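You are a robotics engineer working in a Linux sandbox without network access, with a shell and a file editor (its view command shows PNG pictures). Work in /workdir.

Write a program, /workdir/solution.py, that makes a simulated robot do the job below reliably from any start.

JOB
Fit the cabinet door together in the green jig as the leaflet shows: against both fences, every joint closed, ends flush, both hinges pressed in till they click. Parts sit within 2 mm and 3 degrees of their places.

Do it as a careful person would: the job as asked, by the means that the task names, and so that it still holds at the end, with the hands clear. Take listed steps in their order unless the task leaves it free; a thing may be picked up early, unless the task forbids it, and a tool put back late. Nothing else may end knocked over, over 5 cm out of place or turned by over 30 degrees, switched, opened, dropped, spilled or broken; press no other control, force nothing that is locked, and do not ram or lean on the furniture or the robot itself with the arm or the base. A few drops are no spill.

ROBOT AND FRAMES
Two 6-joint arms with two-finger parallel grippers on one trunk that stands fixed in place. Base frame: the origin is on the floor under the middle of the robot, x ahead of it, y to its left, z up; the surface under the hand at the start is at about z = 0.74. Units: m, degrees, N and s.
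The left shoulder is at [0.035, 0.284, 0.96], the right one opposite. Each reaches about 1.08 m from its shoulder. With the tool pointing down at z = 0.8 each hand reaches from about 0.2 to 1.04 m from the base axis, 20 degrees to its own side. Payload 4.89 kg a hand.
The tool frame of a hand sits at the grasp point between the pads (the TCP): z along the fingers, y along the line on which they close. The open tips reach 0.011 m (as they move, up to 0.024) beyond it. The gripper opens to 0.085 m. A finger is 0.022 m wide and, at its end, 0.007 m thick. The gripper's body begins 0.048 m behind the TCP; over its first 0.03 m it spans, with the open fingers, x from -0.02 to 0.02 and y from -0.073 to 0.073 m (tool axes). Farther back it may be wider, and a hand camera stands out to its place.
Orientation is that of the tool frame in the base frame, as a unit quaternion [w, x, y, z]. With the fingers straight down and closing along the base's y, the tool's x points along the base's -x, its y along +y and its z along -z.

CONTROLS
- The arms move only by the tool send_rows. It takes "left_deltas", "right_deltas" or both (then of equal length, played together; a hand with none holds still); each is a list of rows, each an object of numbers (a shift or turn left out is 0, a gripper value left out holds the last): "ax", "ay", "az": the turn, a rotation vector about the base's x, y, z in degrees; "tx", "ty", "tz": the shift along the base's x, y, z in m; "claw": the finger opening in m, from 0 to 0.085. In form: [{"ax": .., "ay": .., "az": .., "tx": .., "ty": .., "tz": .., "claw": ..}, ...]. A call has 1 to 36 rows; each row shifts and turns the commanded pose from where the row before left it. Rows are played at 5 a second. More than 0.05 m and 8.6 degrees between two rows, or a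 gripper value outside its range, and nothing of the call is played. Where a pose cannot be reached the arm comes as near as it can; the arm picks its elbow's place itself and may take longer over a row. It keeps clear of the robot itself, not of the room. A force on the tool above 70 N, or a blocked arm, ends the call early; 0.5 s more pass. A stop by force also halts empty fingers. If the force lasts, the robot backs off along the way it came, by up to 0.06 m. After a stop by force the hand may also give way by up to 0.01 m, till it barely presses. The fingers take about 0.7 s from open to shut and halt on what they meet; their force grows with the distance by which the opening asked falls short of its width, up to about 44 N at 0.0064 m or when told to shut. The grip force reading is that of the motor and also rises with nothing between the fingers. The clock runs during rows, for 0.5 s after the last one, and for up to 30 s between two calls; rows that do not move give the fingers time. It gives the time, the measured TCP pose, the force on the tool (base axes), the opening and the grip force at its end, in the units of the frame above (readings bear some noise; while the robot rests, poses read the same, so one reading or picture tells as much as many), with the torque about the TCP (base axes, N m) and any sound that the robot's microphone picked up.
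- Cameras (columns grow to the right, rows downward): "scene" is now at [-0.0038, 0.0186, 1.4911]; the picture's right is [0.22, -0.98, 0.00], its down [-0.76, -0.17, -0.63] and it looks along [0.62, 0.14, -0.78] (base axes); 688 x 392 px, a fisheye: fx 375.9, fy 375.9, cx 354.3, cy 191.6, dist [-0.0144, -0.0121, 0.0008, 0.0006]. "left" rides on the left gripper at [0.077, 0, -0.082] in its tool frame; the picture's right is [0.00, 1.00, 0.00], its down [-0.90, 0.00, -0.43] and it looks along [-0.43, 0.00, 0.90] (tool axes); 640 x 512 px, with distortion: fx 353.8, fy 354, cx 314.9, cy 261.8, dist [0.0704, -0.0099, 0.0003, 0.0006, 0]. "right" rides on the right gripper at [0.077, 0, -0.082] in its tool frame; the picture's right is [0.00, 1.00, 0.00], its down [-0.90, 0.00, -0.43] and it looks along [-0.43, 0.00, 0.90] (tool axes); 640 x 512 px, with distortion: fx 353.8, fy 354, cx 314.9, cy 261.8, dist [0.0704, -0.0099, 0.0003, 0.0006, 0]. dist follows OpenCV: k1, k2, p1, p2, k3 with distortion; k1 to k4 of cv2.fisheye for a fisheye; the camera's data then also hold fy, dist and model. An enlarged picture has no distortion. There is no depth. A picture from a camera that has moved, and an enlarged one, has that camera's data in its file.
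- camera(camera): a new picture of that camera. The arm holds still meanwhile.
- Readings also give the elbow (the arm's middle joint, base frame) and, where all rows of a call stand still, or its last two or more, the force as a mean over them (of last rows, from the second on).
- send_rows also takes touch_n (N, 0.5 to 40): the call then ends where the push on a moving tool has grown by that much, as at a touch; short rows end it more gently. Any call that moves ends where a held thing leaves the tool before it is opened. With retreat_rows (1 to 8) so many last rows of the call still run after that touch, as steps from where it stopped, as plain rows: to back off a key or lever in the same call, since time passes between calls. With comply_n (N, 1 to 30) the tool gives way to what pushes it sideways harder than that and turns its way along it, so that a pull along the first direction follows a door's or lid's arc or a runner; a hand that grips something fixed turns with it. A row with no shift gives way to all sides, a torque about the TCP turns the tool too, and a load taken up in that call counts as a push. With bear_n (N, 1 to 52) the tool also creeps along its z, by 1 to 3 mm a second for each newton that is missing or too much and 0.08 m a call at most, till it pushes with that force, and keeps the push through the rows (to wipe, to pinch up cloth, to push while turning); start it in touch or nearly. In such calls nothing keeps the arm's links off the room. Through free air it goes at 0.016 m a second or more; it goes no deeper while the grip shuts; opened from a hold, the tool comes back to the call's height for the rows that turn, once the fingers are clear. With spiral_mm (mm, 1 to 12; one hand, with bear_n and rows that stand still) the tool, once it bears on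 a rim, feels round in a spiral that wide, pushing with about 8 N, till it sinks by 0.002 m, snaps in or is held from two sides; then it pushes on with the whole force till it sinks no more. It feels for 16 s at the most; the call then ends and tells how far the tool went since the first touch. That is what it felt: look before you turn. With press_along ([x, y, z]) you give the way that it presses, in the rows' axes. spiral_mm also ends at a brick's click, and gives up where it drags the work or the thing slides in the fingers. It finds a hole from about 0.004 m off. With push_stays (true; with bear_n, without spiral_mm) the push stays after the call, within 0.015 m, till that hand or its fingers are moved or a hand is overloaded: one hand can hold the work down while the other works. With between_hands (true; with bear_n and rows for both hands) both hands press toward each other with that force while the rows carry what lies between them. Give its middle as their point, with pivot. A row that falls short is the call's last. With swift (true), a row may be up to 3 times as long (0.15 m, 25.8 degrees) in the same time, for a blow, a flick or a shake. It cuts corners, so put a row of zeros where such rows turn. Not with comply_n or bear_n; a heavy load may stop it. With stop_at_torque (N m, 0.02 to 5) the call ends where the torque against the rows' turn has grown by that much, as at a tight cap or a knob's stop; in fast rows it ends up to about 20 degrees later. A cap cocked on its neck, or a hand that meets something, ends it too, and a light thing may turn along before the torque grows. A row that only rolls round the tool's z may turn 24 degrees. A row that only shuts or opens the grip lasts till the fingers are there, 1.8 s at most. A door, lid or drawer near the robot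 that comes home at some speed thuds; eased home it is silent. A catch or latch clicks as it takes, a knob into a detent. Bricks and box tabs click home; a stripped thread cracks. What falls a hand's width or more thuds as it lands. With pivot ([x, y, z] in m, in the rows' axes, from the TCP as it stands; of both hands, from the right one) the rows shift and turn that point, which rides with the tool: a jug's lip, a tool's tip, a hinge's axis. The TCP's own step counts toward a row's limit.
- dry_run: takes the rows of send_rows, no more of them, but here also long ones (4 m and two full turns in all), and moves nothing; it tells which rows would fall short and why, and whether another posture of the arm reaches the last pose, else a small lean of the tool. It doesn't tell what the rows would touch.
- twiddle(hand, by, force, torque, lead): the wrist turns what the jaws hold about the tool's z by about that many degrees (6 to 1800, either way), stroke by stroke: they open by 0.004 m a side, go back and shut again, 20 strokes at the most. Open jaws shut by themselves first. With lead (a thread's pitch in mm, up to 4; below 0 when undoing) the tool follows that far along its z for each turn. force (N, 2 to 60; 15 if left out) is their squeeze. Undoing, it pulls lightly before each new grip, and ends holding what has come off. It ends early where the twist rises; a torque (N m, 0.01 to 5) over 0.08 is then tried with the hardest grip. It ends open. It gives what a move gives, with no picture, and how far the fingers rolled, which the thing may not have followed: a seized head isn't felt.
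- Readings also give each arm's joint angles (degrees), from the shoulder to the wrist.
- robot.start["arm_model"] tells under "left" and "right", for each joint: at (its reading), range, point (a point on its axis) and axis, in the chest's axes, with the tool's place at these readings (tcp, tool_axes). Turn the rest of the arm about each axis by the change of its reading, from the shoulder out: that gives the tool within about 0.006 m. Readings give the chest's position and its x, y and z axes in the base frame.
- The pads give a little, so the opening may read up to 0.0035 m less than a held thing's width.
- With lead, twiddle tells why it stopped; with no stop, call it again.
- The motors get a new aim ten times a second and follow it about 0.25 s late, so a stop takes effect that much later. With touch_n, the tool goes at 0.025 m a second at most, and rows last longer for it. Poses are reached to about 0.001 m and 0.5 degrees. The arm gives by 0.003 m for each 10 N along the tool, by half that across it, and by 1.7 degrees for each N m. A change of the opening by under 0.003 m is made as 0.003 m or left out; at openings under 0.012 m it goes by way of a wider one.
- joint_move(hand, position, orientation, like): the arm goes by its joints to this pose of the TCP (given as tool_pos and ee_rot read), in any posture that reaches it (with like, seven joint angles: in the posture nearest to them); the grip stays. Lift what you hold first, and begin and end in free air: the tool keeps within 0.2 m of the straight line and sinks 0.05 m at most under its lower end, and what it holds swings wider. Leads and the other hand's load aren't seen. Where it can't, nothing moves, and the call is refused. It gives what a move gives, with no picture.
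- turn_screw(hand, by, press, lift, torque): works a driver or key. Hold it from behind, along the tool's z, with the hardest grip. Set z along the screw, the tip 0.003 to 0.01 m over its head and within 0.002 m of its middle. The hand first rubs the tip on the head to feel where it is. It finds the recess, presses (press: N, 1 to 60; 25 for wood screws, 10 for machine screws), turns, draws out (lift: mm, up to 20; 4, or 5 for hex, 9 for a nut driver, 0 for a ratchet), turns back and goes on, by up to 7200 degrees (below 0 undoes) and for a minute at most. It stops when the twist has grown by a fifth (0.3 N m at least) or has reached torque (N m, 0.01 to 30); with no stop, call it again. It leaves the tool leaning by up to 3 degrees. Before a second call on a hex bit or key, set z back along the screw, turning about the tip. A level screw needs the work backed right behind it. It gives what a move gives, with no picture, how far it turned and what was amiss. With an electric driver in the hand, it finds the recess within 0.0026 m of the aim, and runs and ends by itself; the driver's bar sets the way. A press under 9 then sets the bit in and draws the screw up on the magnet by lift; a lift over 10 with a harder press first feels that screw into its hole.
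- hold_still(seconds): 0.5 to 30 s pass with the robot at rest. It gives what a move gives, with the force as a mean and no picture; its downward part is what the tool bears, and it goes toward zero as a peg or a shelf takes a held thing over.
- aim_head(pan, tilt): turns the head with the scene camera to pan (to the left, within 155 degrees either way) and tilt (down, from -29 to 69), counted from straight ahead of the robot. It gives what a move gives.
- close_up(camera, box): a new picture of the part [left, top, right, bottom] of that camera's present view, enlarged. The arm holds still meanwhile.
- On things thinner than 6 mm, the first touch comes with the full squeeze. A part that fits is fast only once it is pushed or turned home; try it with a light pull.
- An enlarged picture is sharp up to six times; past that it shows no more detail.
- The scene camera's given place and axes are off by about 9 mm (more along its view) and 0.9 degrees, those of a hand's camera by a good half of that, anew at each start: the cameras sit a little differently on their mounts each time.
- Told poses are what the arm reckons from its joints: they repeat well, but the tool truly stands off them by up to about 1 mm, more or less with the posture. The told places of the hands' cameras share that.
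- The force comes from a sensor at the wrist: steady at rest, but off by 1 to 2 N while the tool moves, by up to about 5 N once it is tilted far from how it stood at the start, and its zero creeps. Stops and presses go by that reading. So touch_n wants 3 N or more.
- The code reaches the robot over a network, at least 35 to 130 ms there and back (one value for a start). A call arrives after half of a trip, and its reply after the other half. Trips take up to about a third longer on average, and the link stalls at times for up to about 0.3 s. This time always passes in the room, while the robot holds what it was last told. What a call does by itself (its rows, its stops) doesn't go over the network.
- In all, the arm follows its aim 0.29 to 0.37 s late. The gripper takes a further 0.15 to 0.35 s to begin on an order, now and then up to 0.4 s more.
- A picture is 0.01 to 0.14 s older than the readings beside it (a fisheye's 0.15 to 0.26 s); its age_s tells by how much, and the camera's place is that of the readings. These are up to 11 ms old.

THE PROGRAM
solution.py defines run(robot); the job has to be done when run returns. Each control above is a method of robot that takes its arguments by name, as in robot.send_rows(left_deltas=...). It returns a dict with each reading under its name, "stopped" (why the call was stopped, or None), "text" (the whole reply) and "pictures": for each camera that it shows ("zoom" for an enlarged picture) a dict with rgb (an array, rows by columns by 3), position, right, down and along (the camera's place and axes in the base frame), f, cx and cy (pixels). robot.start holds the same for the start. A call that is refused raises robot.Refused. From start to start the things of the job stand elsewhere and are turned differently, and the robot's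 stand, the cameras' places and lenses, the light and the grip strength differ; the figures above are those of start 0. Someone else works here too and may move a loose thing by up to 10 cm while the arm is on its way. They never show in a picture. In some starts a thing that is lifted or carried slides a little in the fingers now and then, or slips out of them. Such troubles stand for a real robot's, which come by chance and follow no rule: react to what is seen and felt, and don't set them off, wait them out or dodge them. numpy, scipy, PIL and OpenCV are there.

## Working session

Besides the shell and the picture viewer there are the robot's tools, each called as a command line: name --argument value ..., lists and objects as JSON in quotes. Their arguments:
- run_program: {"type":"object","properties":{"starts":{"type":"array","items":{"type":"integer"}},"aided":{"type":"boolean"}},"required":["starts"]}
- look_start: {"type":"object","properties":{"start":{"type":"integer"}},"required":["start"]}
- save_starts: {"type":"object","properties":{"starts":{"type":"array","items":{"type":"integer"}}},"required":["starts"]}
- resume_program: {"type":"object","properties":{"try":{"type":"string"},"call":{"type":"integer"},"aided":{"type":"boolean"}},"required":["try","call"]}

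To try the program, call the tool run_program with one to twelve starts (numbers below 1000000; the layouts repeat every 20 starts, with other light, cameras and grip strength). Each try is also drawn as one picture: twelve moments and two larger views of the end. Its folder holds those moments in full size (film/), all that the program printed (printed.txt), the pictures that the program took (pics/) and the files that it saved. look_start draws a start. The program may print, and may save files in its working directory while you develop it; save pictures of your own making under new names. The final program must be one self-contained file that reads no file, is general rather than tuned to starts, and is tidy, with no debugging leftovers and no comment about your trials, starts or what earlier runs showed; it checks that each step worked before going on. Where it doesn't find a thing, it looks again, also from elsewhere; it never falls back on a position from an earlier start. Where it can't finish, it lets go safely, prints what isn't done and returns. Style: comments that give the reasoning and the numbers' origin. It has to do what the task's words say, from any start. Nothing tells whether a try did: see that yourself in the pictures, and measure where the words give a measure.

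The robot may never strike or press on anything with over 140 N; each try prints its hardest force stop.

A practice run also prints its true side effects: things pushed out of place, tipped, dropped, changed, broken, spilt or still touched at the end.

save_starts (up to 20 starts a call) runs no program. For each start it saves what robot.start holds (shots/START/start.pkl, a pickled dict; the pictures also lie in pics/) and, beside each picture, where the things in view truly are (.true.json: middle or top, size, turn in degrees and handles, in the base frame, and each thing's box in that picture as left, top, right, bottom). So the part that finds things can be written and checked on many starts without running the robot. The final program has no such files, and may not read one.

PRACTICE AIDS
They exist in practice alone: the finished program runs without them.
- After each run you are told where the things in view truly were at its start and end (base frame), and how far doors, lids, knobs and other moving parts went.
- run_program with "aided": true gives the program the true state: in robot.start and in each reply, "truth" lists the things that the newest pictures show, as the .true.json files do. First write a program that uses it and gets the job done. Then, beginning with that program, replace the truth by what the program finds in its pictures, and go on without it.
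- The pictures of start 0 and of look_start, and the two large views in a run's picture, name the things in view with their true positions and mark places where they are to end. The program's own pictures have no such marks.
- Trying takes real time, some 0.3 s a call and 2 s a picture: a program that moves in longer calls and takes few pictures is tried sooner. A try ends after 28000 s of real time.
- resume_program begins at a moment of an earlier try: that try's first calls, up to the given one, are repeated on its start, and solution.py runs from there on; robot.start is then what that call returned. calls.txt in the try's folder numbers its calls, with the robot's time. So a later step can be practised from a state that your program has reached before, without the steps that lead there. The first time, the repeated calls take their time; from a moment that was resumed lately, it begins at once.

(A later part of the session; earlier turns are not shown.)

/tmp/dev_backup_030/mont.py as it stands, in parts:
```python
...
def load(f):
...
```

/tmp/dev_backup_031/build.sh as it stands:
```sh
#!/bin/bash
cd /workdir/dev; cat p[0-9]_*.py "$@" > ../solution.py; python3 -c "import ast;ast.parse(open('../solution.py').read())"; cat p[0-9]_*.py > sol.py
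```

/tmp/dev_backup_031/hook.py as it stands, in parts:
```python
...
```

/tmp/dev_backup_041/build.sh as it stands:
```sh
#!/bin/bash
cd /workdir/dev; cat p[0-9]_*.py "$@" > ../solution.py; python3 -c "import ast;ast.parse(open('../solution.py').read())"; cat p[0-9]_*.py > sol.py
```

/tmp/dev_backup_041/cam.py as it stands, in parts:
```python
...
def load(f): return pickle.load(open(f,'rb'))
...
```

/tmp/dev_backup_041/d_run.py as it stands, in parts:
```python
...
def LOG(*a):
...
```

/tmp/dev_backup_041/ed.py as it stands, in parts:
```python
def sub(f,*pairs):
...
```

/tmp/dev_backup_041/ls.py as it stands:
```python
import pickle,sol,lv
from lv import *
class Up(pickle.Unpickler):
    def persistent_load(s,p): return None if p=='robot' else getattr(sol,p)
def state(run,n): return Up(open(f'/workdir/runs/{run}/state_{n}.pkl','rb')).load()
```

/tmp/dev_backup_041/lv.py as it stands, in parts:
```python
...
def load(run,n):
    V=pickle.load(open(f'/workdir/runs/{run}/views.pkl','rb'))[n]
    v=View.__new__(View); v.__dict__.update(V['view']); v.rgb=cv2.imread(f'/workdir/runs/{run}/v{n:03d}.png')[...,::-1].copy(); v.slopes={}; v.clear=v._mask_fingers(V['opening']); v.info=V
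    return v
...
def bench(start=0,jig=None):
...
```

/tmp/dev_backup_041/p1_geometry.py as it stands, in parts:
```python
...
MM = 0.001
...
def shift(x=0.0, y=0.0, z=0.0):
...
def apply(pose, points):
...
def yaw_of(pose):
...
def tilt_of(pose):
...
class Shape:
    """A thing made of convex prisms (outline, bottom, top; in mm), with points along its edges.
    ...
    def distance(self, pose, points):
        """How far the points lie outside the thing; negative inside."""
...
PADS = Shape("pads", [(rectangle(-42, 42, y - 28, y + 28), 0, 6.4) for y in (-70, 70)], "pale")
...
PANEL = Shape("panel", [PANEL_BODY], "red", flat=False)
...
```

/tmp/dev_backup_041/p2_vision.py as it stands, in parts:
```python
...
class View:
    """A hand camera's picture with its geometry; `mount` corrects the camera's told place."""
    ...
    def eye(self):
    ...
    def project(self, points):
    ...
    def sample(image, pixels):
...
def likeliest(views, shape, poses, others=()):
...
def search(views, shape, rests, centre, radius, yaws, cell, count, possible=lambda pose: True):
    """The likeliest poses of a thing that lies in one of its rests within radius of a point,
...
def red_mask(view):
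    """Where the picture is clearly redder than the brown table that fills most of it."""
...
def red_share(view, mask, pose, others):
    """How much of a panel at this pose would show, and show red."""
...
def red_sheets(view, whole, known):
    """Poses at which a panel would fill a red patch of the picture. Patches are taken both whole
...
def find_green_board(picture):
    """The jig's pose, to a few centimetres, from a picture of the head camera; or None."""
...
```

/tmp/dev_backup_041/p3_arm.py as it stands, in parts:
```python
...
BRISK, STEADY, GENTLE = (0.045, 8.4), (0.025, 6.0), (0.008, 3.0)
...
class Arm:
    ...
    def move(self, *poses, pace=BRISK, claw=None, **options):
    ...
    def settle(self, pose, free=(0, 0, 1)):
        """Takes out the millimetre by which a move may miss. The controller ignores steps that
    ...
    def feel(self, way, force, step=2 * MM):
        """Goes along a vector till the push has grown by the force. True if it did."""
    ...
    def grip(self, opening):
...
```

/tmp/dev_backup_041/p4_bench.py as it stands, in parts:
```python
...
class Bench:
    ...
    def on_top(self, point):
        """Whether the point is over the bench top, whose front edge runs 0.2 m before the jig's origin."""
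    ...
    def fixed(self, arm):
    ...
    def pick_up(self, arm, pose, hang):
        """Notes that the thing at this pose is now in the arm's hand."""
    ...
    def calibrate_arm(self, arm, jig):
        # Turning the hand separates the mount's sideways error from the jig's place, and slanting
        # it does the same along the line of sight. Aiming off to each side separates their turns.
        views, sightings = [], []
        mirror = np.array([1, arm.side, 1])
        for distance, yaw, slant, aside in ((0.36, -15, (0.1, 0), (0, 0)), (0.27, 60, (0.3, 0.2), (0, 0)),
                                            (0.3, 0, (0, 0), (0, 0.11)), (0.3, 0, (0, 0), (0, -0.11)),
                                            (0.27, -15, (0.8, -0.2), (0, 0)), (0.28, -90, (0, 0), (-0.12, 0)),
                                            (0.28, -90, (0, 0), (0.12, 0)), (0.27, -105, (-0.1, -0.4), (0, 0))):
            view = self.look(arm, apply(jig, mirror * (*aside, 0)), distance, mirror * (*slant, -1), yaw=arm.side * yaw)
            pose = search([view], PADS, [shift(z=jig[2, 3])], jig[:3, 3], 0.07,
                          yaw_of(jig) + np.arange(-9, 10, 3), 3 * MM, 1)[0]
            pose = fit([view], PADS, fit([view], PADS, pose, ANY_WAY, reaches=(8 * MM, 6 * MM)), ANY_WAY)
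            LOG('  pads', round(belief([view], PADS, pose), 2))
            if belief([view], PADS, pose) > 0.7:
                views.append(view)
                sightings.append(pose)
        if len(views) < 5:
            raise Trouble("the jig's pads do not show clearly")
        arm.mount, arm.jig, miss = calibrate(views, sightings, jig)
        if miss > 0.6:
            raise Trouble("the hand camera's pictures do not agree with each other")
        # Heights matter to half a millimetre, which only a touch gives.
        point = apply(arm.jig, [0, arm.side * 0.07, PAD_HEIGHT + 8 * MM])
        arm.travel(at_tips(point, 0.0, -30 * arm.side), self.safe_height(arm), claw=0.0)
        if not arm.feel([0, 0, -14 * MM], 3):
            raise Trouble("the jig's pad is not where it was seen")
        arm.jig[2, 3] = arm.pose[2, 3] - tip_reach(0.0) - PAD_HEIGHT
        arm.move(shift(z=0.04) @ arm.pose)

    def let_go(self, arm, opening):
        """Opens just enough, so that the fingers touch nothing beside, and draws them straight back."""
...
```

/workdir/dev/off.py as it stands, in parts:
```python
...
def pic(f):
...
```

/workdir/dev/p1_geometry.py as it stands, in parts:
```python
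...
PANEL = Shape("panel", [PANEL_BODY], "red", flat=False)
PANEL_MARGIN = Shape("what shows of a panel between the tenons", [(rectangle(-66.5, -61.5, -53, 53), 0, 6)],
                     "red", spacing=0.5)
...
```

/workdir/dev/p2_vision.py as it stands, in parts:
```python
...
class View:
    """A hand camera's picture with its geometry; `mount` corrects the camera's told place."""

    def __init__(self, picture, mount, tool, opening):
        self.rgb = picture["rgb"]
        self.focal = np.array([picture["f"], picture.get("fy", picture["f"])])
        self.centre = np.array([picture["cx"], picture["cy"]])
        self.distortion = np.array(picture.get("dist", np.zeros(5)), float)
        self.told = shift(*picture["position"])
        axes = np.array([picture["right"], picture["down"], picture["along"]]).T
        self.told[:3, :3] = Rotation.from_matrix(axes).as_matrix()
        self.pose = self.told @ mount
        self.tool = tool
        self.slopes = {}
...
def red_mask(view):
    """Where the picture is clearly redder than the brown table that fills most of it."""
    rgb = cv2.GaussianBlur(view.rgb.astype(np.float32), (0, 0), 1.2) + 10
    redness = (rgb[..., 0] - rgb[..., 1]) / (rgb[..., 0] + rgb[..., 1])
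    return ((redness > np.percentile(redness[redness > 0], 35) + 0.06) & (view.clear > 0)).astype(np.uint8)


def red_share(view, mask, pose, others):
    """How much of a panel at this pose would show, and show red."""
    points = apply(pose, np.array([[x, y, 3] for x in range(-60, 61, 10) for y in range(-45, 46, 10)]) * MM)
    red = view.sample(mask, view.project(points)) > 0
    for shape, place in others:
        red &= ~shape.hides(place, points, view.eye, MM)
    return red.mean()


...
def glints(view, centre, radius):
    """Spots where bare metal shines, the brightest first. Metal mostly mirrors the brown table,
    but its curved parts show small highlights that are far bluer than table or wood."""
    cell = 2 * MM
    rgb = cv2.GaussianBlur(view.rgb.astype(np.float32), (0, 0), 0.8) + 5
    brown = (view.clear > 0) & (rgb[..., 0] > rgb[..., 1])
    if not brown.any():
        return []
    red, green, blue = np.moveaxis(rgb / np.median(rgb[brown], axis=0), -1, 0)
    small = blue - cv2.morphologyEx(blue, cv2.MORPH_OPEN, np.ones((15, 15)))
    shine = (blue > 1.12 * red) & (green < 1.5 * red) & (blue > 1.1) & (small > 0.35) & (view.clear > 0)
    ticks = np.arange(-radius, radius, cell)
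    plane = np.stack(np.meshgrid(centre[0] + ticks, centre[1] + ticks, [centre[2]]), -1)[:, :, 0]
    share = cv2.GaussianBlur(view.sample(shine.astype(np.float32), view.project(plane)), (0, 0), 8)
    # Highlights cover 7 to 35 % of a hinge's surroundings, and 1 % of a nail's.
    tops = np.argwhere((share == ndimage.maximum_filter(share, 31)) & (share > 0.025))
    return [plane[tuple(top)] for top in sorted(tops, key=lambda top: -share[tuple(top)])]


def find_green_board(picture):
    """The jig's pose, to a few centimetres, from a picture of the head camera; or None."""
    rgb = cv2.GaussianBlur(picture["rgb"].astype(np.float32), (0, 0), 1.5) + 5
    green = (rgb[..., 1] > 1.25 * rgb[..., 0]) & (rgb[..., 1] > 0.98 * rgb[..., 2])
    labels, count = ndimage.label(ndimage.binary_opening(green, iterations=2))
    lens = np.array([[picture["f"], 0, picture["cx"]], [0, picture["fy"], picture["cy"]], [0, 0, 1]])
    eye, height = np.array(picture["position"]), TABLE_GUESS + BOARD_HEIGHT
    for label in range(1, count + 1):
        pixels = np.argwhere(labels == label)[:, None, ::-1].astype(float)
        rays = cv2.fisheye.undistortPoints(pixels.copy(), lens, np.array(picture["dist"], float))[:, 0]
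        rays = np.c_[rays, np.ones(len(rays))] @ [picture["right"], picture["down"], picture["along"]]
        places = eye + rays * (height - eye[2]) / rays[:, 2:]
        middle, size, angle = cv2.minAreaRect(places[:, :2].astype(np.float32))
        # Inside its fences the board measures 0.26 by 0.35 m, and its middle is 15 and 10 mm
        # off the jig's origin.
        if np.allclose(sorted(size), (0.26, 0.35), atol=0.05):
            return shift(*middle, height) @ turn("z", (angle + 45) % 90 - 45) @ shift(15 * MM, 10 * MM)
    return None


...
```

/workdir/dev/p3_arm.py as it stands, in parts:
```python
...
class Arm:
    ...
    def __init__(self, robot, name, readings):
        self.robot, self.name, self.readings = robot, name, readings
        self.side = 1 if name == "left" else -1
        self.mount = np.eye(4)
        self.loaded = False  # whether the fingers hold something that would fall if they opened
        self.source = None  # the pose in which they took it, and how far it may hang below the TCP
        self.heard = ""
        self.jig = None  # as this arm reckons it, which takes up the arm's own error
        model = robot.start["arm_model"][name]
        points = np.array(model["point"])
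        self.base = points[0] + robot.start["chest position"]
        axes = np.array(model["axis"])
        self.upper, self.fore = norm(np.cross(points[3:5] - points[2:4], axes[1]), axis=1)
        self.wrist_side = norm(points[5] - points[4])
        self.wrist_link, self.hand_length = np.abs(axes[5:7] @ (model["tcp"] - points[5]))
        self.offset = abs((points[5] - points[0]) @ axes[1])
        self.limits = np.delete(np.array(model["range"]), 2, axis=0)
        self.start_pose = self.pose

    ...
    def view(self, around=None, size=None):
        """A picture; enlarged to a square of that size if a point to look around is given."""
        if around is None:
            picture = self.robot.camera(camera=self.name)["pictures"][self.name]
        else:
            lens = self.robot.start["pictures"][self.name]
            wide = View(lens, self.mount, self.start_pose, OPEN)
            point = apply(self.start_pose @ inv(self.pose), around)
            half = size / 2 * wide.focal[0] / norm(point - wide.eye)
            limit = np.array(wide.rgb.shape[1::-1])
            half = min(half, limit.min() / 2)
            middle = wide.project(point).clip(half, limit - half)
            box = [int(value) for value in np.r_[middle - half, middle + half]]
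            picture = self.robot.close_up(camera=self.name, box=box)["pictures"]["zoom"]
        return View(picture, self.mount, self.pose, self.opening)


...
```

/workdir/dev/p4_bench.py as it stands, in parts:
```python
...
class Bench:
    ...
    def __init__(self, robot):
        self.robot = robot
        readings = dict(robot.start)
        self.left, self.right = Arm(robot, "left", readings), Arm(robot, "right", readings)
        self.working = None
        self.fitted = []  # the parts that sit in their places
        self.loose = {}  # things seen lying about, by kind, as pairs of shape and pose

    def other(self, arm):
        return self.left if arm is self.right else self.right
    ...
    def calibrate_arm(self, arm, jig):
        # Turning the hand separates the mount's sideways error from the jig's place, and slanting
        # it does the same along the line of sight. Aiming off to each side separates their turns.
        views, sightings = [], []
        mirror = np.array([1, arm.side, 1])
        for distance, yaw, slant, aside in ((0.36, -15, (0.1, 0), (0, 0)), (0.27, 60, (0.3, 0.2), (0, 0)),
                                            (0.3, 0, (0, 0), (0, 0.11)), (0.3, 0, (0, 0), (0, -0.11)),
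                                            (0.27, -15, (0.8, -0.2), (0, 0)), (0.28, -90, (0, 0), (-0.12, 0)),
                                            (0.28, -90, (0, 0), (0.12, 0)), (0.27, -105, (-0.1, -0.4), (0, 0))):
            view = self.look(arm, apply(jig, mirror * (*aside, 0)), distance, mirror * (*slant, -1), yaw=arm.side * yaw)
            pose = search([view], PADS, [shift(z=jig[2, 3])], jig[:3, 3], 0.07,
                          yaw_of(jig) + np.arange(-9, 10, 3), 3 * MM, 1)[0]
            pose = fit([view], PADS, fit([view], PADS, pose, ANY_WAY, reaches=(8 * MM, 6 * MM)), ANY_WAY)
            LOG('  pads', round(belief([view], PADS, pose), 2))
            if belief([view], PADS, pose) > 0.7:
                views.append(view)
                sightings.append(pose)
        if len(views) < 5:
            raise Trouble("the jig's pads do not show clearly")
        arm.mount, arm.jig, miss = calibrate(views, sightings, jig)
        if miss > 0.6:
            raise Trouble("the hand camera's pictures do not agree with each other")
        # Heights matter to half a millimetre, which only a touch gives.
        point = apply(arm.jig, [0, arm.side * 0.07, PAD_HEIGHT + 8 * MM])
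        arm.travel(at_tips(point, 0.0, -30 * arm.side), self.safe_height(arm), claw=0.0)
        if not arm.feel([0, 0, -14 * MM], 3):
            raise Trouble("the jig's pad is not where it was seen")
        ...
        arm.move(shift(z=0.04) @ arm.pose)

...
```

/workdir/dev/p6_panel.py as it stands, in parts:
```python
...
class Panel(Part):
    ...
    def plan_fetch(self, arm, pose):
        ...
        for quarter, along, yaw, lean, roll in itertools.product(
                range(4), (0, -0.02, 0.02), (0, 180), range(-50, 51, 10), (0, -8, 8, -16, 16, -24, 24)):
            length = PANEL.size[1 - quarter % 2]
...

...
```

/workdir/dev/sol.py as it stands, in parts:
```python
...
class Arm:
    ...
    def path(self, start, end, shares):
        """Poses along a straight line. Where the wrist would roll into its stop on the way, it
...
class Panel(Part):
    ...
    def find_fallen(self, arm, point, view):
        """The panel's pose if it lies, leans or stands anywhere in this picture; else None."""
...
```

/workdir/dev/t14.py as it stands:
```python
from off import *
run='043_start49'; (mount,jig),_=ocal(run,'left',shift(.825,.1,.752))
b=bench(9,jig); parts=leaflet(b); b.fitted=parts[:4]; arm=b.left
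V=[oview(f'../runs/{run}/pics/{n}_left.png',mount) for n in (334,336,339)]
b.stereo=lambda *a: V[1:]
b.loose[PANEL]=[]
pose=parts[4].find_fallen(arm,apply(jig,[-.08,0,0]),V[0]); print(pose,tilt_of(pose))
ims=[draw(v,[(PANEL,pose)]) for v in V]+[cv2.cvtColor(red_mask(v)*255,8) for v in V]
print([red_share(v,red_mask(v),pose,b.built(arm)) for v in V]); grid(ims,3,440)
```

View /tmp/a.png

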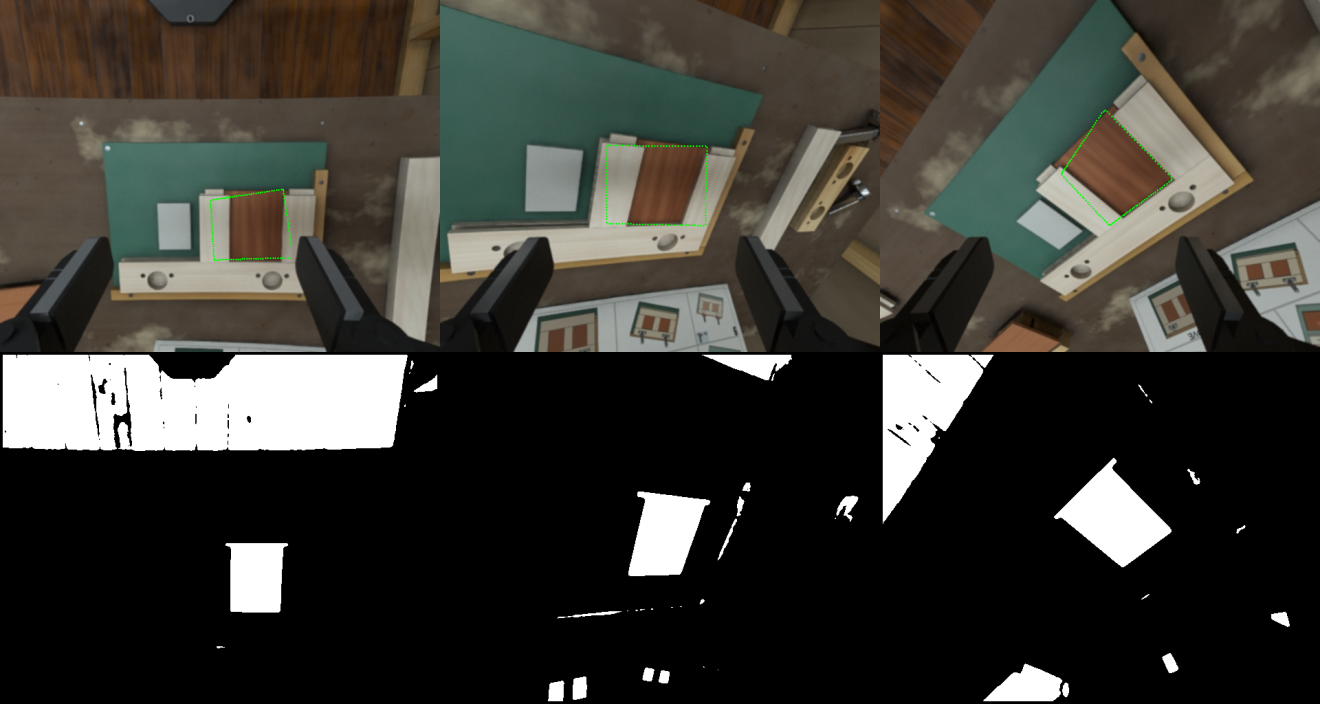

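```bash
cd /workdir/dev; cat ed.py; sed -n 1,25p p6_panel.py; sed -n 95,125p p6_panel.py; sed -n 160,200p p6_panel.py; cat > t15.py <<'E'
from off import *
for run in sorted(glob.glob('../runs/043*'))+sorted(glob.glob('../runs/040*')):
    if 'start40' in run: continue
    o=[]
    for hand in ('left','right'):
        fs=sorted(glob.glob(f'{run}/pics/*_{hand}.png'))[1:9]; r=[];t=[]
        for f in fs:
            im=cv2.GaussianBlur(cv2.imread(f)[...,::-1].astype(np.float32),(0,0),1.2)+10; q=im[...,0]/im[...,1]
            r.append(np.median(q[q<.85])); t.append(np.percentile(q[(q>1.04)],35))
        o+= [np.array([min(r),np.median(r),max(r),np.median(t),np.median(t)/np.median(r)])]
    print(run[8:],*o)
E
python3 t15.py
```

```text
def sub(f,*pairs):
    s=open(f).read()
    for a,b in zip(pairs[::2],pairs[1::2]):
        assert s.count(a)==1,(f,s.count(a),a)
        s=s.replace(a,b)
    open(f,'w').write(s)
def between(f,a,b,new):
    s=open(f).read(); assert s.count(a)==1,(f,s.count(a),a); i=s.index(a); j=len(s) if b is None else s.index(b,i+1)
    open(f,'w').write(s[:i]+new+s[j:])
# ---------------------------------------------------------------------------------------------
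# Panels
# ---------------------------------------------------------------------------------------------

def survey_rack(bench, spot=(0.12, -0.32)):
    """Notes the rack and its panels as obstacles, looking first at that spot in the jig's frame.
    Gives the arm that looked and the pose of the nearer panel, or None if no panel stands there."""
    for arm, point, view in bench.overviews([spot], 0.42):
        rest = [shift(z=bench.table(arm)) @ IN_RACK]
        mark, rough = detect([view], PANEL, rest, point, 0.18, range(0, 180, 4), bench.built(arm))[0]
        if mark < 0.35:
            continue
        views = [view, bench.look(arm, rough[:3, 3], 0.3, (0.5, 0, -1), size=0.3)]
        found = detect(views, PANEL, rest, rough[:3, 3], 0.09, yaw_of(rough) + np.arange(-8, 9, 2), count=10)
        LOG('  rack', round(mark, 2), np.array([m for m, p in found]))
        poses = sorted((pose for mark, pose in found[:2] if mark > 0.42), key=lambda pose: norm(pose[:3, 3] - arm.base))
        if poses:
            bench.loose[PANEL] = [(PANEL, pose) for pose in poses]
            if len(poses) == 2:
                middle = (poses[0] + poses[1])[:2, 3] / 2
                bench.loose[RACK] = [(RACK, shift(*middle, bench.table(arm)) @ turn("z", yaw_of(poses[0])))]
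            return arm, poses[0]
    return None


                return racked or (arm, pose)
        raise Missing(self.name)

    def find_fallen(self, arm, point, view):
        """The panel's pose if it lies, leans or stands anywhere in this picture; else None."""
        bench = self.bench
        table = bench.table(arm)
        others = bench.built(arm) + bench.loose.get(PANEL, [])
        known = [pose for shape, pose in others if shape is PANEL]
        rests = [shift(z=table + level * MM) for level in (0, 12, 18.4, 32)] + [shift(z=table) @ IN_RACK]

        def best(views, centre, radius):
            masks = [red_mask(view) for view in views]
            poses = search(views, PANEL, rests, centre, radius, range(0, 180, 5), 4 * MM, 8)
            poses += [pose for view, mask in zip(views, masks) for pose in red_sheets(view, mask, known)]
            poses = [fit(views, PANEL, pose, ANY_WAY, others, np.array([10, 8, 6, 4, 3, 2, 1.5]) * MM) for pose in poses
                     if norm((pose[:3, 3] - centre)[:2]) < 1.5 * radius and -0.04 < pose[2, 3] - table < 0.13]
            # Corners of the frame have a panel's edges but not its colour; the floor has its colour.
            return likeliest(views, PANEL, [pose for pose in poses if bench.on_top(pose[:3, 3]) and 0.4 < np.mean(
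                [red_share(view, mask, pose, others) for view, mask in zip(views, masks)])], others)

        mark, pose = best([view], point, 0.2)
        LOG('  fallen rough', round(mark, 2), pose is not None and pose[:3, 3])
        if mark < 0.3:
            return None
        views = [view] + bench.stereo(arm, pose[:3, 3], 0.31)
        mark, pose = best(views, pose[:3, 3], 0.08)
        LOG('  fallen', round(mark, 2))
        return pose if mark > 0.42 else None

    # Moving it
        edge = apply(shift(y=shove) @ turn("x", -angle), [0, -length, 0])
        return (foot @ shift(*edge) @ turn("x", self.SLANT) @ shift(y=opening / 2) @ turn("z", yaw)
                @ at_tips([along, 0, -overlap], opening, 0, lean))

    def fetch(self, arm, pose, tool, hold):
        """Makes sure that the panel is still there, takes it, and lays it on its pad."""
        bench = self.bench
        bench.use(arm)
        arm.travel(tool @ shift(z=-0.035), bench.safe_height(arm), claw=self.SPREAD)
        view = arm.view()
        mark = mean_support([view], PANEL, fit([view], PANEL, pose, reaches=(3 * MM, 2 * MM)))
        LOG('  last look', round(mark, 2))
        if mark < 0.3:
            raise Trouble(f"the {self.name} is no longer where it was")
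        if arm.move(tool, pace=GENTLE, touch_n=5):
            raise Trouble("something is in the way of the fingers at the panel")
        arm.settle(tool)
        arm.grip(0.0)
        LOG('  took', arm.opening, arm.force)
        if arm.opening < 1.5 * MM:
            raise Trouble("the fingers missed the panel")
        hang = np.abs(apply(inv(tool) @ pose, PANEL.skeleton)[:, 2]).max() + 5 * MM
        bench.pick_up(arm, pose, hang)
        arm.move(shift(z=0.032) @ arm.pose, pace=GENTLE)
        if abs(tilt_of(pose) - 90) < 1:
            # If it has jammed in its slot, the rack has come along, too light to be felt. Moved
            # aside and lowered, a free panel meets the rack's top, which is now 6 mm below it.
            arm.move(arm.pose @ shift(y=0.012), pace=GENTLE)
            if not arm.feel([0, 0, -0.012], 3):
                raise Trouble("the panel jammed in its rack")
        leaning = hold(90 - self.SLANT, self.BITE, 6 * MM)
        way = [stop @ inv(tool) @ pose for stop in arm.path(arm.pose, leaning, np.linspace(0, 1, 8))]
        level = bench.clear_level(arm, way, 0.01, PANEL.points[::8])
        LOG('  carry', level - bench.table(arm))
        arm.travel(shift(z=0.02) @ leaning, level + hang, pace=STEADY)
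        LOG(arm.view() and TRUE(arm.pose @ inv(tool) @ pose, 'door panel', (0, 0, .003)))
        arm.feel([0, 0, -0.03], 3, step=3 * MM)
        LOG('  down', (arm.pose - leaning)[:3, 3] * 1e3, arm.opening, arm.force)
        self.expected, self.fell_at = arm.jig @ self.LANDING @ self.place, None
        self.let_down(arm, hold)

043_start144 [0.69 0.71 0.72 1.13 1.6 ] [0.7  0.73 0.74 1.16 1.6 ]
043_start247 [0.68 0.69 0.71 1.13 1.64] [0.68 0.71 0.73 1.15 1.62]
043_start358 [0.67 0.69 0.71 1.13 1.63] [0.64 0.67 0.69 1.1  1.65]
043_start42 [0.67 0.68 0.7  1.12 1.65] [0.69 0.7  0.72 1.13 1.6 ]
043_start43 [0.7  0.71 0.73 1.17 1.64] [0.72 0.75 0.77 1.19 1.59]
043_start49 [0.66 0.67 0.7  1.11 1.66] [0.7  0.71 0.73 1.13 1.58]
043_start53 [0.68 0.7  0.72 1.14 1.64] [0.65 0.67 0.7  1.1  1.64]
043_start56 [0.68 0.69 0.71 1.13 1.63] [0.67 0.69 0.71 1.12 1.63]
043_start59 [0.71 0.72 0.74 1.15 1.59] [0.7  0.7  0.72 1.13 1.61]
040_start24 [0.69 0.7  0.72 1.15 1.64] [0.68 0.71 0.72 1.14 1.62]
040_start26 [0.68 0.7  0.72 1.13 1.62] [0.71 0.73 0.75 1.16 1.58]
040_start31 [0.68 0.7  0.72 1.11 1.59] [0.69 0.71 0.73 1.1  1.55]
040_start32 [0.73 0.75 0.77 1.15 1.54] [0.66 0.69 0.71 1.12 1.63]
040_start34 [0.72 0.73 0.75 1.17 1.6 ] [0.72 0.73 0.76 1.17 1.6 ]
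040_start35 [0.69 0.71 0.72 1.15 1.62] [0.67 0.69 0.71 1.12 1.62]
040_start37 [0.67 0.68 0.7  1.11 1.64] [0.64 0.66 0.68 1.09 1.64]
040_start38 [0.71 0.73 0.74 1.16 1.61] [0.7  0.73 0.75 1.18 1.61]
```

```bash
cd /workdir/dev; cat > q.py <<'E'
from ed import *
sub('p2_vision.py',
'''    """A hand camera's picture with its geometry; `mount` corrects the camera's told place."""

    def __init__(self, picture, mount, tool, opening):
        self.rgb = picture["rgb"]
''','''    """A hand camera's picture with its geometry. `mount` corrects the camera's told place, and
    `cast` is the ratio of red to green that it shows on grey things."""

    def __init__(self, picture, mount, tool, opening, cast=1.0):
        self.rgb, self.cast = picture["rgb"], cast
''',
'''    return ((redness > np.percentile(redness[redness > 0], 35) + 0.06) & (view.clear > 0)).astype(np.uint8)
''','''    brown = rgb[..., 0] > view.cast * rgb[..., 1]
    return ((redness > np.percentile(redness[brown], 35) + 0.06) & (view.clear > 0)).astype(np.uint8)
''',
'''    points = apply(pose, np.array([[x, y, 3] for x in range(-60, 61, 10) for y in range(-45, 46, 10)]) * MM)
    red = view''','''    points = apply(pose, PANEL_FACE)
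    red = view''',
'''(rgb[..., 0] > rgb[..., 1])
    if not brown.any()''','''(rgb[..., 0] > view.cast * rgb[..., 1])
    if not brown.any()''',
'''    green = (rgb[..., 1] > 1.25 * rgb[..., 0]) & (rgb[..., 1] > 0.98 * rgb[..., 2])
    labels, count = ndimage.label(ndimage.binary_opening(green, iterations=2))
''','''    # Taken relative to the room's brown, the board has 1.6 times as much green as red, and white
    # things 1.2 times. The arms' caps differ from it by their blue.
    red, green, blue = np.moveaxis(rgb / np.median(rgb, axis=(0, 1)), -1, 0)
    labels, count = ndimage.label(ndimage.binary_opening((green > 1.4 * red) & (green > 0.76 * blue), iterations=2))
''')
sub('p1_geometry.py','''PANEL_MARGIN = Shape(''','''PANEL_FACE = np.array([[x, y, 3] for x in range(-60, 61, 10) for y in range(-45, 46, 10)]) * MM
PANEL_MARGIN = Shape(''')
sub('p3_arm.py','''        self.mount = np.eye(4)
''','''        self.mount, self.cast = np.eye(4), 1.0
''','''        return View(picture, self.mount, self.pose, self.opening)''','''        return View(picture, self.mount, self.pose, self.opening, self.cast)''')
sub('p4_bench.py','''        # Heights matter to half a millimetre''','''        # The bare board between the pads has 0.7 times as much red as green.
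        red, green, _ = np.median([view.sample(view.rgb, view.project(apply(arm.jig, PADS.points / 4))) + 10.0
                                   for view in views], axis=(0, 1))
        arm.cast = red / green / 0.7
        LOG('  cast', round(arm.cast, 2))
        # Heights matter to half a millimetre''',
'''        self.loose = {}  # things seen lying about, by kind, as pairs of shape and pose
''','''        self.loose = {}  # things seen lying about, by kind, as pairs of shape and pose
        self.rack_drawn = False
''')
sub('p6_panel.py',
'''def survey_rack(bench, spot=(0.12, -0.32)):''','''def credible_panels(bench, arm, views, poses, others):
    """Those of the poses at which a loose panel can be. Corners of the frame have a panel's edges
    but not its colour. The floor and a fitted panel have its colour but leave no room for it."""
    masks = [red_mask(view) for view in views]
    # Its rim may lie in a groove, so only its middle has to keep out of other things.
    return [pose for pose in poses if bench.on_top(pose[:3, 3])
            and all(shape.distance(place, apply(pose, PANEL_FACE * [0.7, 0.7, 1])).min() > -2 * MM
                    for shape, place in bench.fixed(arm))
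            and np.mean([red_share(view, mask, pose, others) for view, mask in zip(views, masks)]) > 0.4]


def survey_rack(bench, spot=(0.12, -0.32)):''',
'''        poses = sorted((pose for mark, pose in found[:2] if mark > 0.42), key=lambda pose: norm(pose[:3, 3] - arm.base))
        if poses:
''','''        poses = credible_panels(bench, arm, views, [pose for mark, pose in found[:2] if mark > 0.42], [])
        poses.sort(key=lambda pose: norm(pose[:3, 3] - arm.base))
        if poses:
''',
'''            masks = [red_mask(view) for view in views]
            poses = search(views, PANEL, rests, centre, radius, range(0, 180, 5), 4 * MM, 8)
            poses += [pose for view, mask in zip(views, masks) for pose in red_sheets(view, mask, known)]
''','''            poses = search(views, PANEL, rests, centre, radius, range(0, 180, 5), 4 * MM, 8)
            poses += [pose for view in views for pose in red_sheets(view, red_mask(view), known)]
''',
'''            # Corners of the frame have a panel's edges but not its colour; the floor has its colour.
            return likeliest(views, PANEL, [pose for pose in poses if bench.on_top(pose[:3, 3]) and 0.4 < np.mean(
                [red_share(view, mask, pose, others) for view, mask in zip(views, masks)])], others)
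''','''            return likeliest(views, PANEL, credible_panels(bench, arm, views, poses, others), others)
''',
'''range(-50, 51, 10), (0, -8, 8, -16, 16, -24, 24)):''','''range(-50, 51, 10), range(-24, 25, 3)):''',
'''        arm.settle(tool)
        arm.grip(0.0)
        LOG('  took', arm.opening, arm.force)
''','''        arm.settle(tool)
        racked = abs(tilt_of(pose) - 90) < 1
        nearer = pose[:3, 2] * np.sign(pose[:3, 2] @ (arm.base - pose[:3, 3]))
        if racked and abs(tool[2, 1]) > np.sin(np.radians(7)) and not bench.rack_drawn:
            # The slot has 3 degrees of play, so a hand that has to slant this far would rock the
            # rack. It first draws the rack nearer, by less than the 5 cm that the task allows.
            bench.rack_drawn = True
            arm.grip(0.015)
            arm.move(shift(*0.045 * nearer) @ arm.pose, pace=GENTLE)
            bench.let_go(arm, self.SPREAD)
            return
        arm.grip(0.0)
        LOG('  took', arm.opening, arm.force)
''',
'''        bench.pick_up(arm, pose, hang)
        arm.move(shift(z=0.032) @ arm.pose, pace=GENTLE)
        if abs(tilt_of(pose) - 90) < 1:
''','''        self.fell_at = pose[:3, 3]  # should it have to be put back, it may miss its slot
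        bench.pick_up(arm, pose, hang)
        arm.move(shift(z=0.032) @ arm.pose, pace=GENTLE)
        if racked:
''',
'''which is now 6 mm below it.
            arm.move(arm.pose @ shift(y=0.012), pace=GENTLE)
            if not arm.feel([0, 0, -0.012], 3):''','''which is 6 to 12 mm below it.
            arm.move(shift(*0.012 * nearer) @ arm.pose, pace=GENTLE)
            if not arm.feel([0, 0, -0.02], 3):''')
E
python3 q.py; sed -i "s/v=View.__new__(View); /v=View.__new__(View); v.cast=1.0; /" lv.py; ./build.sh d_run.py; cat > t16.py <<'E'
from off import *
J={0:(.775,.05),1:(.725,.1),2:(.775,.15),19:(.775,.15),3:(.625,0),4:(.625,.15),6:(.725,0),8:(.825,.1),9:(.825,.1),10:(.725,.15),13:(.775,-.05),15:(.675,.05),18:(.675,-.05)}
fs={}
for f in glob.glob('../runs/*/pics/002_scene.png'): fs[int(f.split('start')[1].split('/')[0])]=f
fs=[(s,f) for s,f in fs.items()]+[(int(f.split('/')[2]),f) for f in glob.glob('../shots/*/pics/000_scene.png')]
for g in ((1,1,1),(.72,1,1.2),(1.25,1,.7),(1.15,.85,1.15),(.85,1.1,.85),(1.8,1.8,1.8),(.5,.5,.5)):
    none=[];err=[]
    for s,f in fs:
        p=pic(f); p['rgb']=(p['rgb']*np.array(g)).clip(0,255).astype(np.uint8); r=find_green_board(p)
        if r is None: none.append(str(s)+('R' if 'runs' in f else ''))
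        else: err.append((norm(r[:2,3]-J.get(s%20,(.725,.05))),abs(yaw_of(r))))
    print(g,len(fs),none,np.max(err,axis=0)*[1e3,1])
E
python3 t16.py; python3 t14.py 2>&1 | head -3
```

```text
(1, 1, 1) 163 [] [2537.83   44.  ]
(0.72, 1, 1.2) 163 [] [3083.13   29.  ]
(1.25, 1, 0.7) 163 [] [3577.67   32.63]
(1.15, 0.85, 1.15) 163 [] [2994.53   38.74]
(0.85, 1.1, 0.85) 163 [] [1759.1    40.87]
(1.8, 1.8, 1.8) 163 [] [2089.59   36.93]
(0.5, 0.5, 0.5) 163 [] [54.12  2.21]
  fallen rough 0.6 [0.81 0.14 0.78]
  fallen 0.37
Traceback (most recent call last):
```

```bash
cd /workdir/dev; cat > t17.py <<'E'
from off import *
B=[];C=[]
for f in glob.glob('../shots/*/pics/000_scene.png')+['../runs/043_start40/pics/002_scene.png']:
    rgb = cv2.GaussianBlur(pic(f)["rgb"].astype(np.float32), (0, 0), 1.5) + 5
    red, green, blue = np.moveaxis(rgb / np.median(rgb, axis=(0, 1)), -1, 0)
    labels, count = ndimage.label(ndimage.binary_opening((green > 1.4 * red), iterations=2))
    for l in range(1,count+1):
        m=labels==l
        if m.sum()>1500:
            q=np.percentile((green/blue)[m],[3,50,97]); (B if q[1]>.8 else C).append(np.r_[q,np.percentile((green/red)[m],[10,50,97])])
for X in (B,C): print(len(X)); print(np.percentile(X,[0,5,50,95,100],axis=0))
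E
python3 t17.py; grep -n "def find_green_board" -A24 p2_vision.py
```

```text
121
[[0.89 0.92 0.94 1.54 1.61 1.69]
 [0.91 0.93 0.95 1.55 1.64 1.72]
 [0.93 0.95 0.98 1.58 1.68 1.77]
 [0.99 1.01 1.03 1.6  1.74 1.83]
 [1.   1.02 1.05 1.61 1.75 1.84]]
432
[[0.65 0.66 0.68 1.41 1.44 1.52]
 [0.66 0.67 0.7  1.43 1.5  1.55]
 [0.68 0.69 0.74 1.46 1.55 1.6 ]
 [0.72 0.74 0.8  1.56 1.61 1.65]
 [0.74 0.8  0.93 1.6  1.65 1.69]]
351:def find_green_board(picture):
352-    """The jig's pose, to a few centimetres, from a picture of the head camera; or None."""
353-    rgb = cv2.GaussianBlur(picture["rgb"].astype(np.float32), (0, 0), 1.5) + 5
354-    # Taken relative to the room's brown, the board has 1.6 times as much green as red, and white
355-    # things 1.2 times. The arms' caps differ from it by their blue.
356-    red, green, blue = np.moveaxis(rgb / np.median(rgb, axis=(0, 1)), -1, 0)
357-    labels, count = ndimage.label(ndimage.binary_opening((green > 1.4 * red) & (green > 0.76 * blue), iterations=2))
358-    lens = np.array([[picture["f"], 0, picture["cx"]], [0, picture["fy"], picture["cy"]], [0, 0, 1]])
359-    eye, height = np.array(picture["position"]), TABLE_GUESS + BOARD_HEIGHT
360-    for label in range(1, count + 1):
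361-        pixels = np.argwhere(labels == label)[:, None, ::-1].astype(float)
362-        rays = cv2.fisheye.undistortPoints(pixels.copy(), lens, np.array(picture["dist"], float))[:, 0]
363-        rays = np.c_[rays, np.ones(len(rays))] @ [picture["right"], picture["down"], picture["along"]]
364-        places = eye + rays * (height - eye[2]) / rays[:, 2:]
365-        middle, size, angle = cv2.minAreaRect(places[:, :2].astype(np.float32))
366-        # Inside its fences the board measures 0.26 by 0.35 m, and its middle is 15 and 10 mm
367-        # off the jig's origin.
368-        if np.allclose(sorted(size), (0.26, 0.35), atol=0.05):
369-            return shift(*middle, height) @ turn("z", (angle + 45) % 90 - 45) @ shift(15 * MM, 10 * MM)
370-    return None
371-
372-
373-def calibrate(views, sightings, jig):
374-    """The camera's mount error and the jig's pose that explain the pads in all the views."""
375-    edges = [find_edges(view, PADS, pose, 1.5 * MM) for view, pose in zip(views, sightings)]
```

```bash
cd /workdir/dev; cat > q.py <<'E'
from ed import *
sub('p2_vision.py',
'''The arms' caps differ from it by their blue.''','''Against blue, its green is 0.95, and that of the arms' caps 0.7.''',
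'(green > 0.76 * blue)','(green > 0.83 * blue)',
'''        # off the jig's origin.
        if np.allclose(sorted(size), (0.26, 0.35), atol=0.05):''','''        # off the jig's origin. It lies within the arms' reach.
        if np.allclose(sorted(size), (0.26, 0.35), atol=0.05) and 0.35 < middle[0] < 1.1 and abs(middle[1]) < 0.5:''')
E
python3 q.py; ./build.sh d_run.py; python3 t16.py; cat > t18.py <<'E'
from ls import *
import glob,re,os
sol.LOG=lambda *a:None
for log in sorted(glob.glob('../runs/0[234]*/log.txt')):
    run=log.split('/')[2]; L=open(log).read().split('\n')
    for k,l in enumerate(L):
        m=re.match(r'\[(\d+) \d+s\]\s+fallen ([\d.]+)',l)
        if not m: continue
        n2=int(m[1]); n0=int(re.match(r'\[(\d+)',L[k-1])[1])
        st=max(int(f.split('_')[-1][:-4]) for f in glob.glob(f'../runs/{run}/state_*.pkl') if int(f.split('_')[-1][:-4])<=n0)
        try: b,steps=state(run,st)
        except Exception as e: print(run,'no state',e); break
        ns=[n for n in range(n0,n2+1) if os.path.exists(f'../runs/{run}/v{n:03d}.png')]; V=[load(run,n) for n in ns]
        arm=getattr(b,V[0].info['hand']); b.stereo=lambda *a: V[1:]
        ax=V[0].pose[:3,2]; point=V[0].eye+ax*(arm.jig[2,3]-V[0].eye[2])/ax[2]
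        pose=steps[0].find_fallen(arm,point,V[0])
        T=[t for v in V for t in v.info['truth'] or [] if t['name']=='door panel']
        e=min((norm(apply(pose,[0,0,.003])-t['centre']) for t in T),default=-.001)*1e3 if pose is not None else None
        print(run,n2,m[2],e if e is None else round(e,1),flush=True)
E
timeout 550 python3 t18.py 2>&1 | tr '\n' ';'
```

```text
(1, 1, 1) 163 [] [53.59  1.67]
(0.72, 1, 1.2) 163 [] [53.36  1.94]
(1.25, 1, 0.7) 163 [] [53.71  1.67]
(1.15, 0.85, 1.15) 163 [] [53.65  1.67]
(0.85, 1.1, 0.85) 163 [] [53.39  1.71]
(1.8, 1.8, 1.8) 163 [] [53.78  2.47]
(0.5, 0.5, 0.5) 163 [] [54.12  2.21]
024_start8 118 0.64 -1.0;028_start18 135 0.94 0.4;028_start18 151 0.94 0.7;028_start18 235 0.73 44.9;028_start4 133 0.87 0.7;028_start4 151 0.94 0.4;028_start4 217 0.5 179.6;028_start4 228 0.81 179.9;028_start4 244 0.8 182.8;028_start4 260 0.79 186.2;028_start4 276 0.75 189.3;028_start4 292 0.75 189.2;028_start4 308 0.74 186.3;028_start4 324 0.74 185.3;028_start4 340 0.74 183.8;028_start4 356 0.72 182.1;028_start4 372 0.71 180.7;028_start4 388 0.72 175.0;028_start4 405 0.72 172.3;028_start4 422 0.9 140.3;028_start6 137 0.58 2.4;028_start6 154 0.27 None;028_start6 160 0.27 3.2;028_start6 166 0.4 None;028_start6 172 0.64 2.4;028_start6 189 0.76 None;028_start6 205 0.58 None;028_start6 222 0.26 None;028_start6 228 0.28 3.1;028_start6 234 0.4 None;028_start6 240 0.62 2.5;028_start6 257 0.27 None;028_start6 263 0.27 2.6;028_start6 269 0.39 None;028_start6 275 0.61 2.4;028_start6 292 0.27 None;028_start6 298 0.76 0.6;028_start6 316 0.28 None;028_start6 322 0.27 2.7;028_start6 328 0.17 None;028_start6 334 0.62 1.7;028_start6 351 0.28 None;028_start6 357 0.28 2.9;028_start6 363 0.4 None;028_start6 369 0.58 2.8;028_start6 386 0.54 None;028_start6 403 0.53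 None;028_start6 420 0.5 None;028_start6 437 0.46 None;028_start6 454 0.46 None;028_start6 471 0.44 None;028_start6 488 0.45 None;028_start6 505 0.44 None;028_start6 522 0.44 None;028_start6 539 0.45 None;029_start6 137 0.63 2.3;029_start6 160 0.93 2.1;030_start4 217 0.81 -1.0;030_start4 239 0.92 -1.0;031_start0 262 0.78 2.0;031_start0 276 0.79 2.0;031_start0 298 0.94 2.1;031_start16 160 0.92 0.9;031_start16 182 0.95 1.2;031_start16 263 0.95 1.4;031_start9 170 0.69 1.7;031_start9 191 0.75 0.5;031_start9 296 0.78 0.6;031_start9 318 0.92 1.2;032_start16 235 0.84 1.6;032_start16 257 0.93 1.0;032_start2 177 0.84 1.8;032_start2 190 0.85 1.5;032_start2 204 0.81 2.3;032_start2 227 0.94 1.0;032_start9 170 0.9 1.9;032_start9 192 0.94 2.1;039_start13 148 0.65 1.0;039_start13 172 0.6 2.2;039_start13 191 0.64 0.6;039_start13 291 0.61 0.4;039_start13 315 0.61 0.8;039_start13 333 0.61 0.5;
```

```bash
cd /workdir/dev; grep -A1 -E "^\[(189|205) .*fallen [0-9]" ../runs/028_start6/log.txt | cut -c1-220; grep -A1 -E "^\[(228) .*fallen [0-9]" ../runs/028_start4/log.txt | cut -c1-220; sed -i 's/jig\[:3, 3\], 0.07,$/jig[:3, 3], 0.09,/' p4_bench.py; grep -n "0.09,$" p4_bench.py; python3 mont.py 4 380 ../runs/028_start6/v189.png ../runs/028_start6/v205.png ../runs/028_start4/v228.png ../runs/028_start18/v235.png
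```

```text
[189 337s]   fallen 0.76
[189 337s] first panel right miss [24.46 24.18 -6.57] -0.09 at [748.81  93.02 754.59] yaw -0.1 tilt 1.7 err [180.81 313.02  -5.41] true yaw 116.0 tilt 164
--
[205 363s]   fallen 0.58
[205 363s] first panel right miss [-157.45 -289.76    0.15] 25.43 at [ 566.08 -220.85  761.21] yaw 26.6 tilt 15.5 err [-1.92 -0.85  1.21] true yaw 116.0 tilt 164
[228 402s]   fallen 0.81
[228 402s] second panel right miss [  0.59 -71.99   4.76] -5.55 at [625.11   7.68 765.69] yaw -5.7 tilt 8.5 err [  13.11 -179.32    4.69] true yaw 90.0 tilt 173
149:            pose = search([view], PADS, [shift(z=jig[2, 3])], jig[:3, 3], 0.09,
```

View /tmp/a.png

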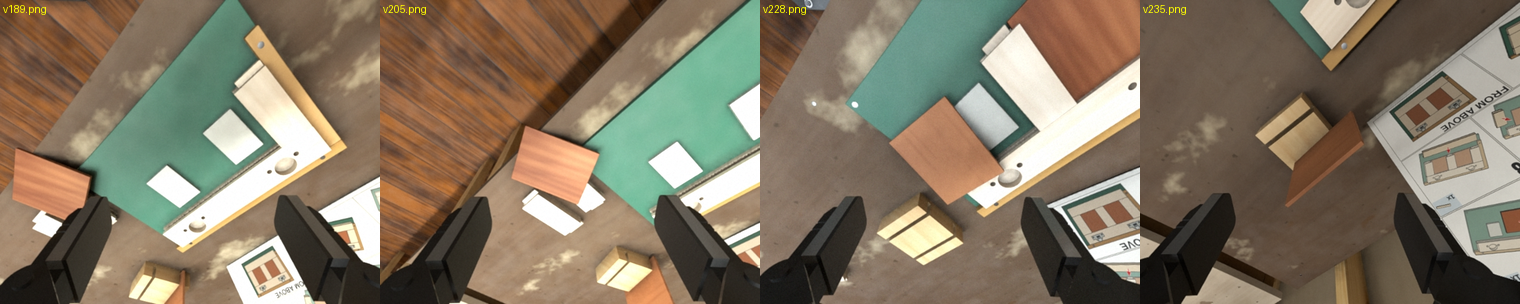

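```bash
cd /workdir/dev; ls hook.py only.txt 2>&1; ./build.sh d_run.py
```

```text
ls: cannot access 'hook.py': No such file or directory
ls: cannot access 'only.txt': No such file or directory
```

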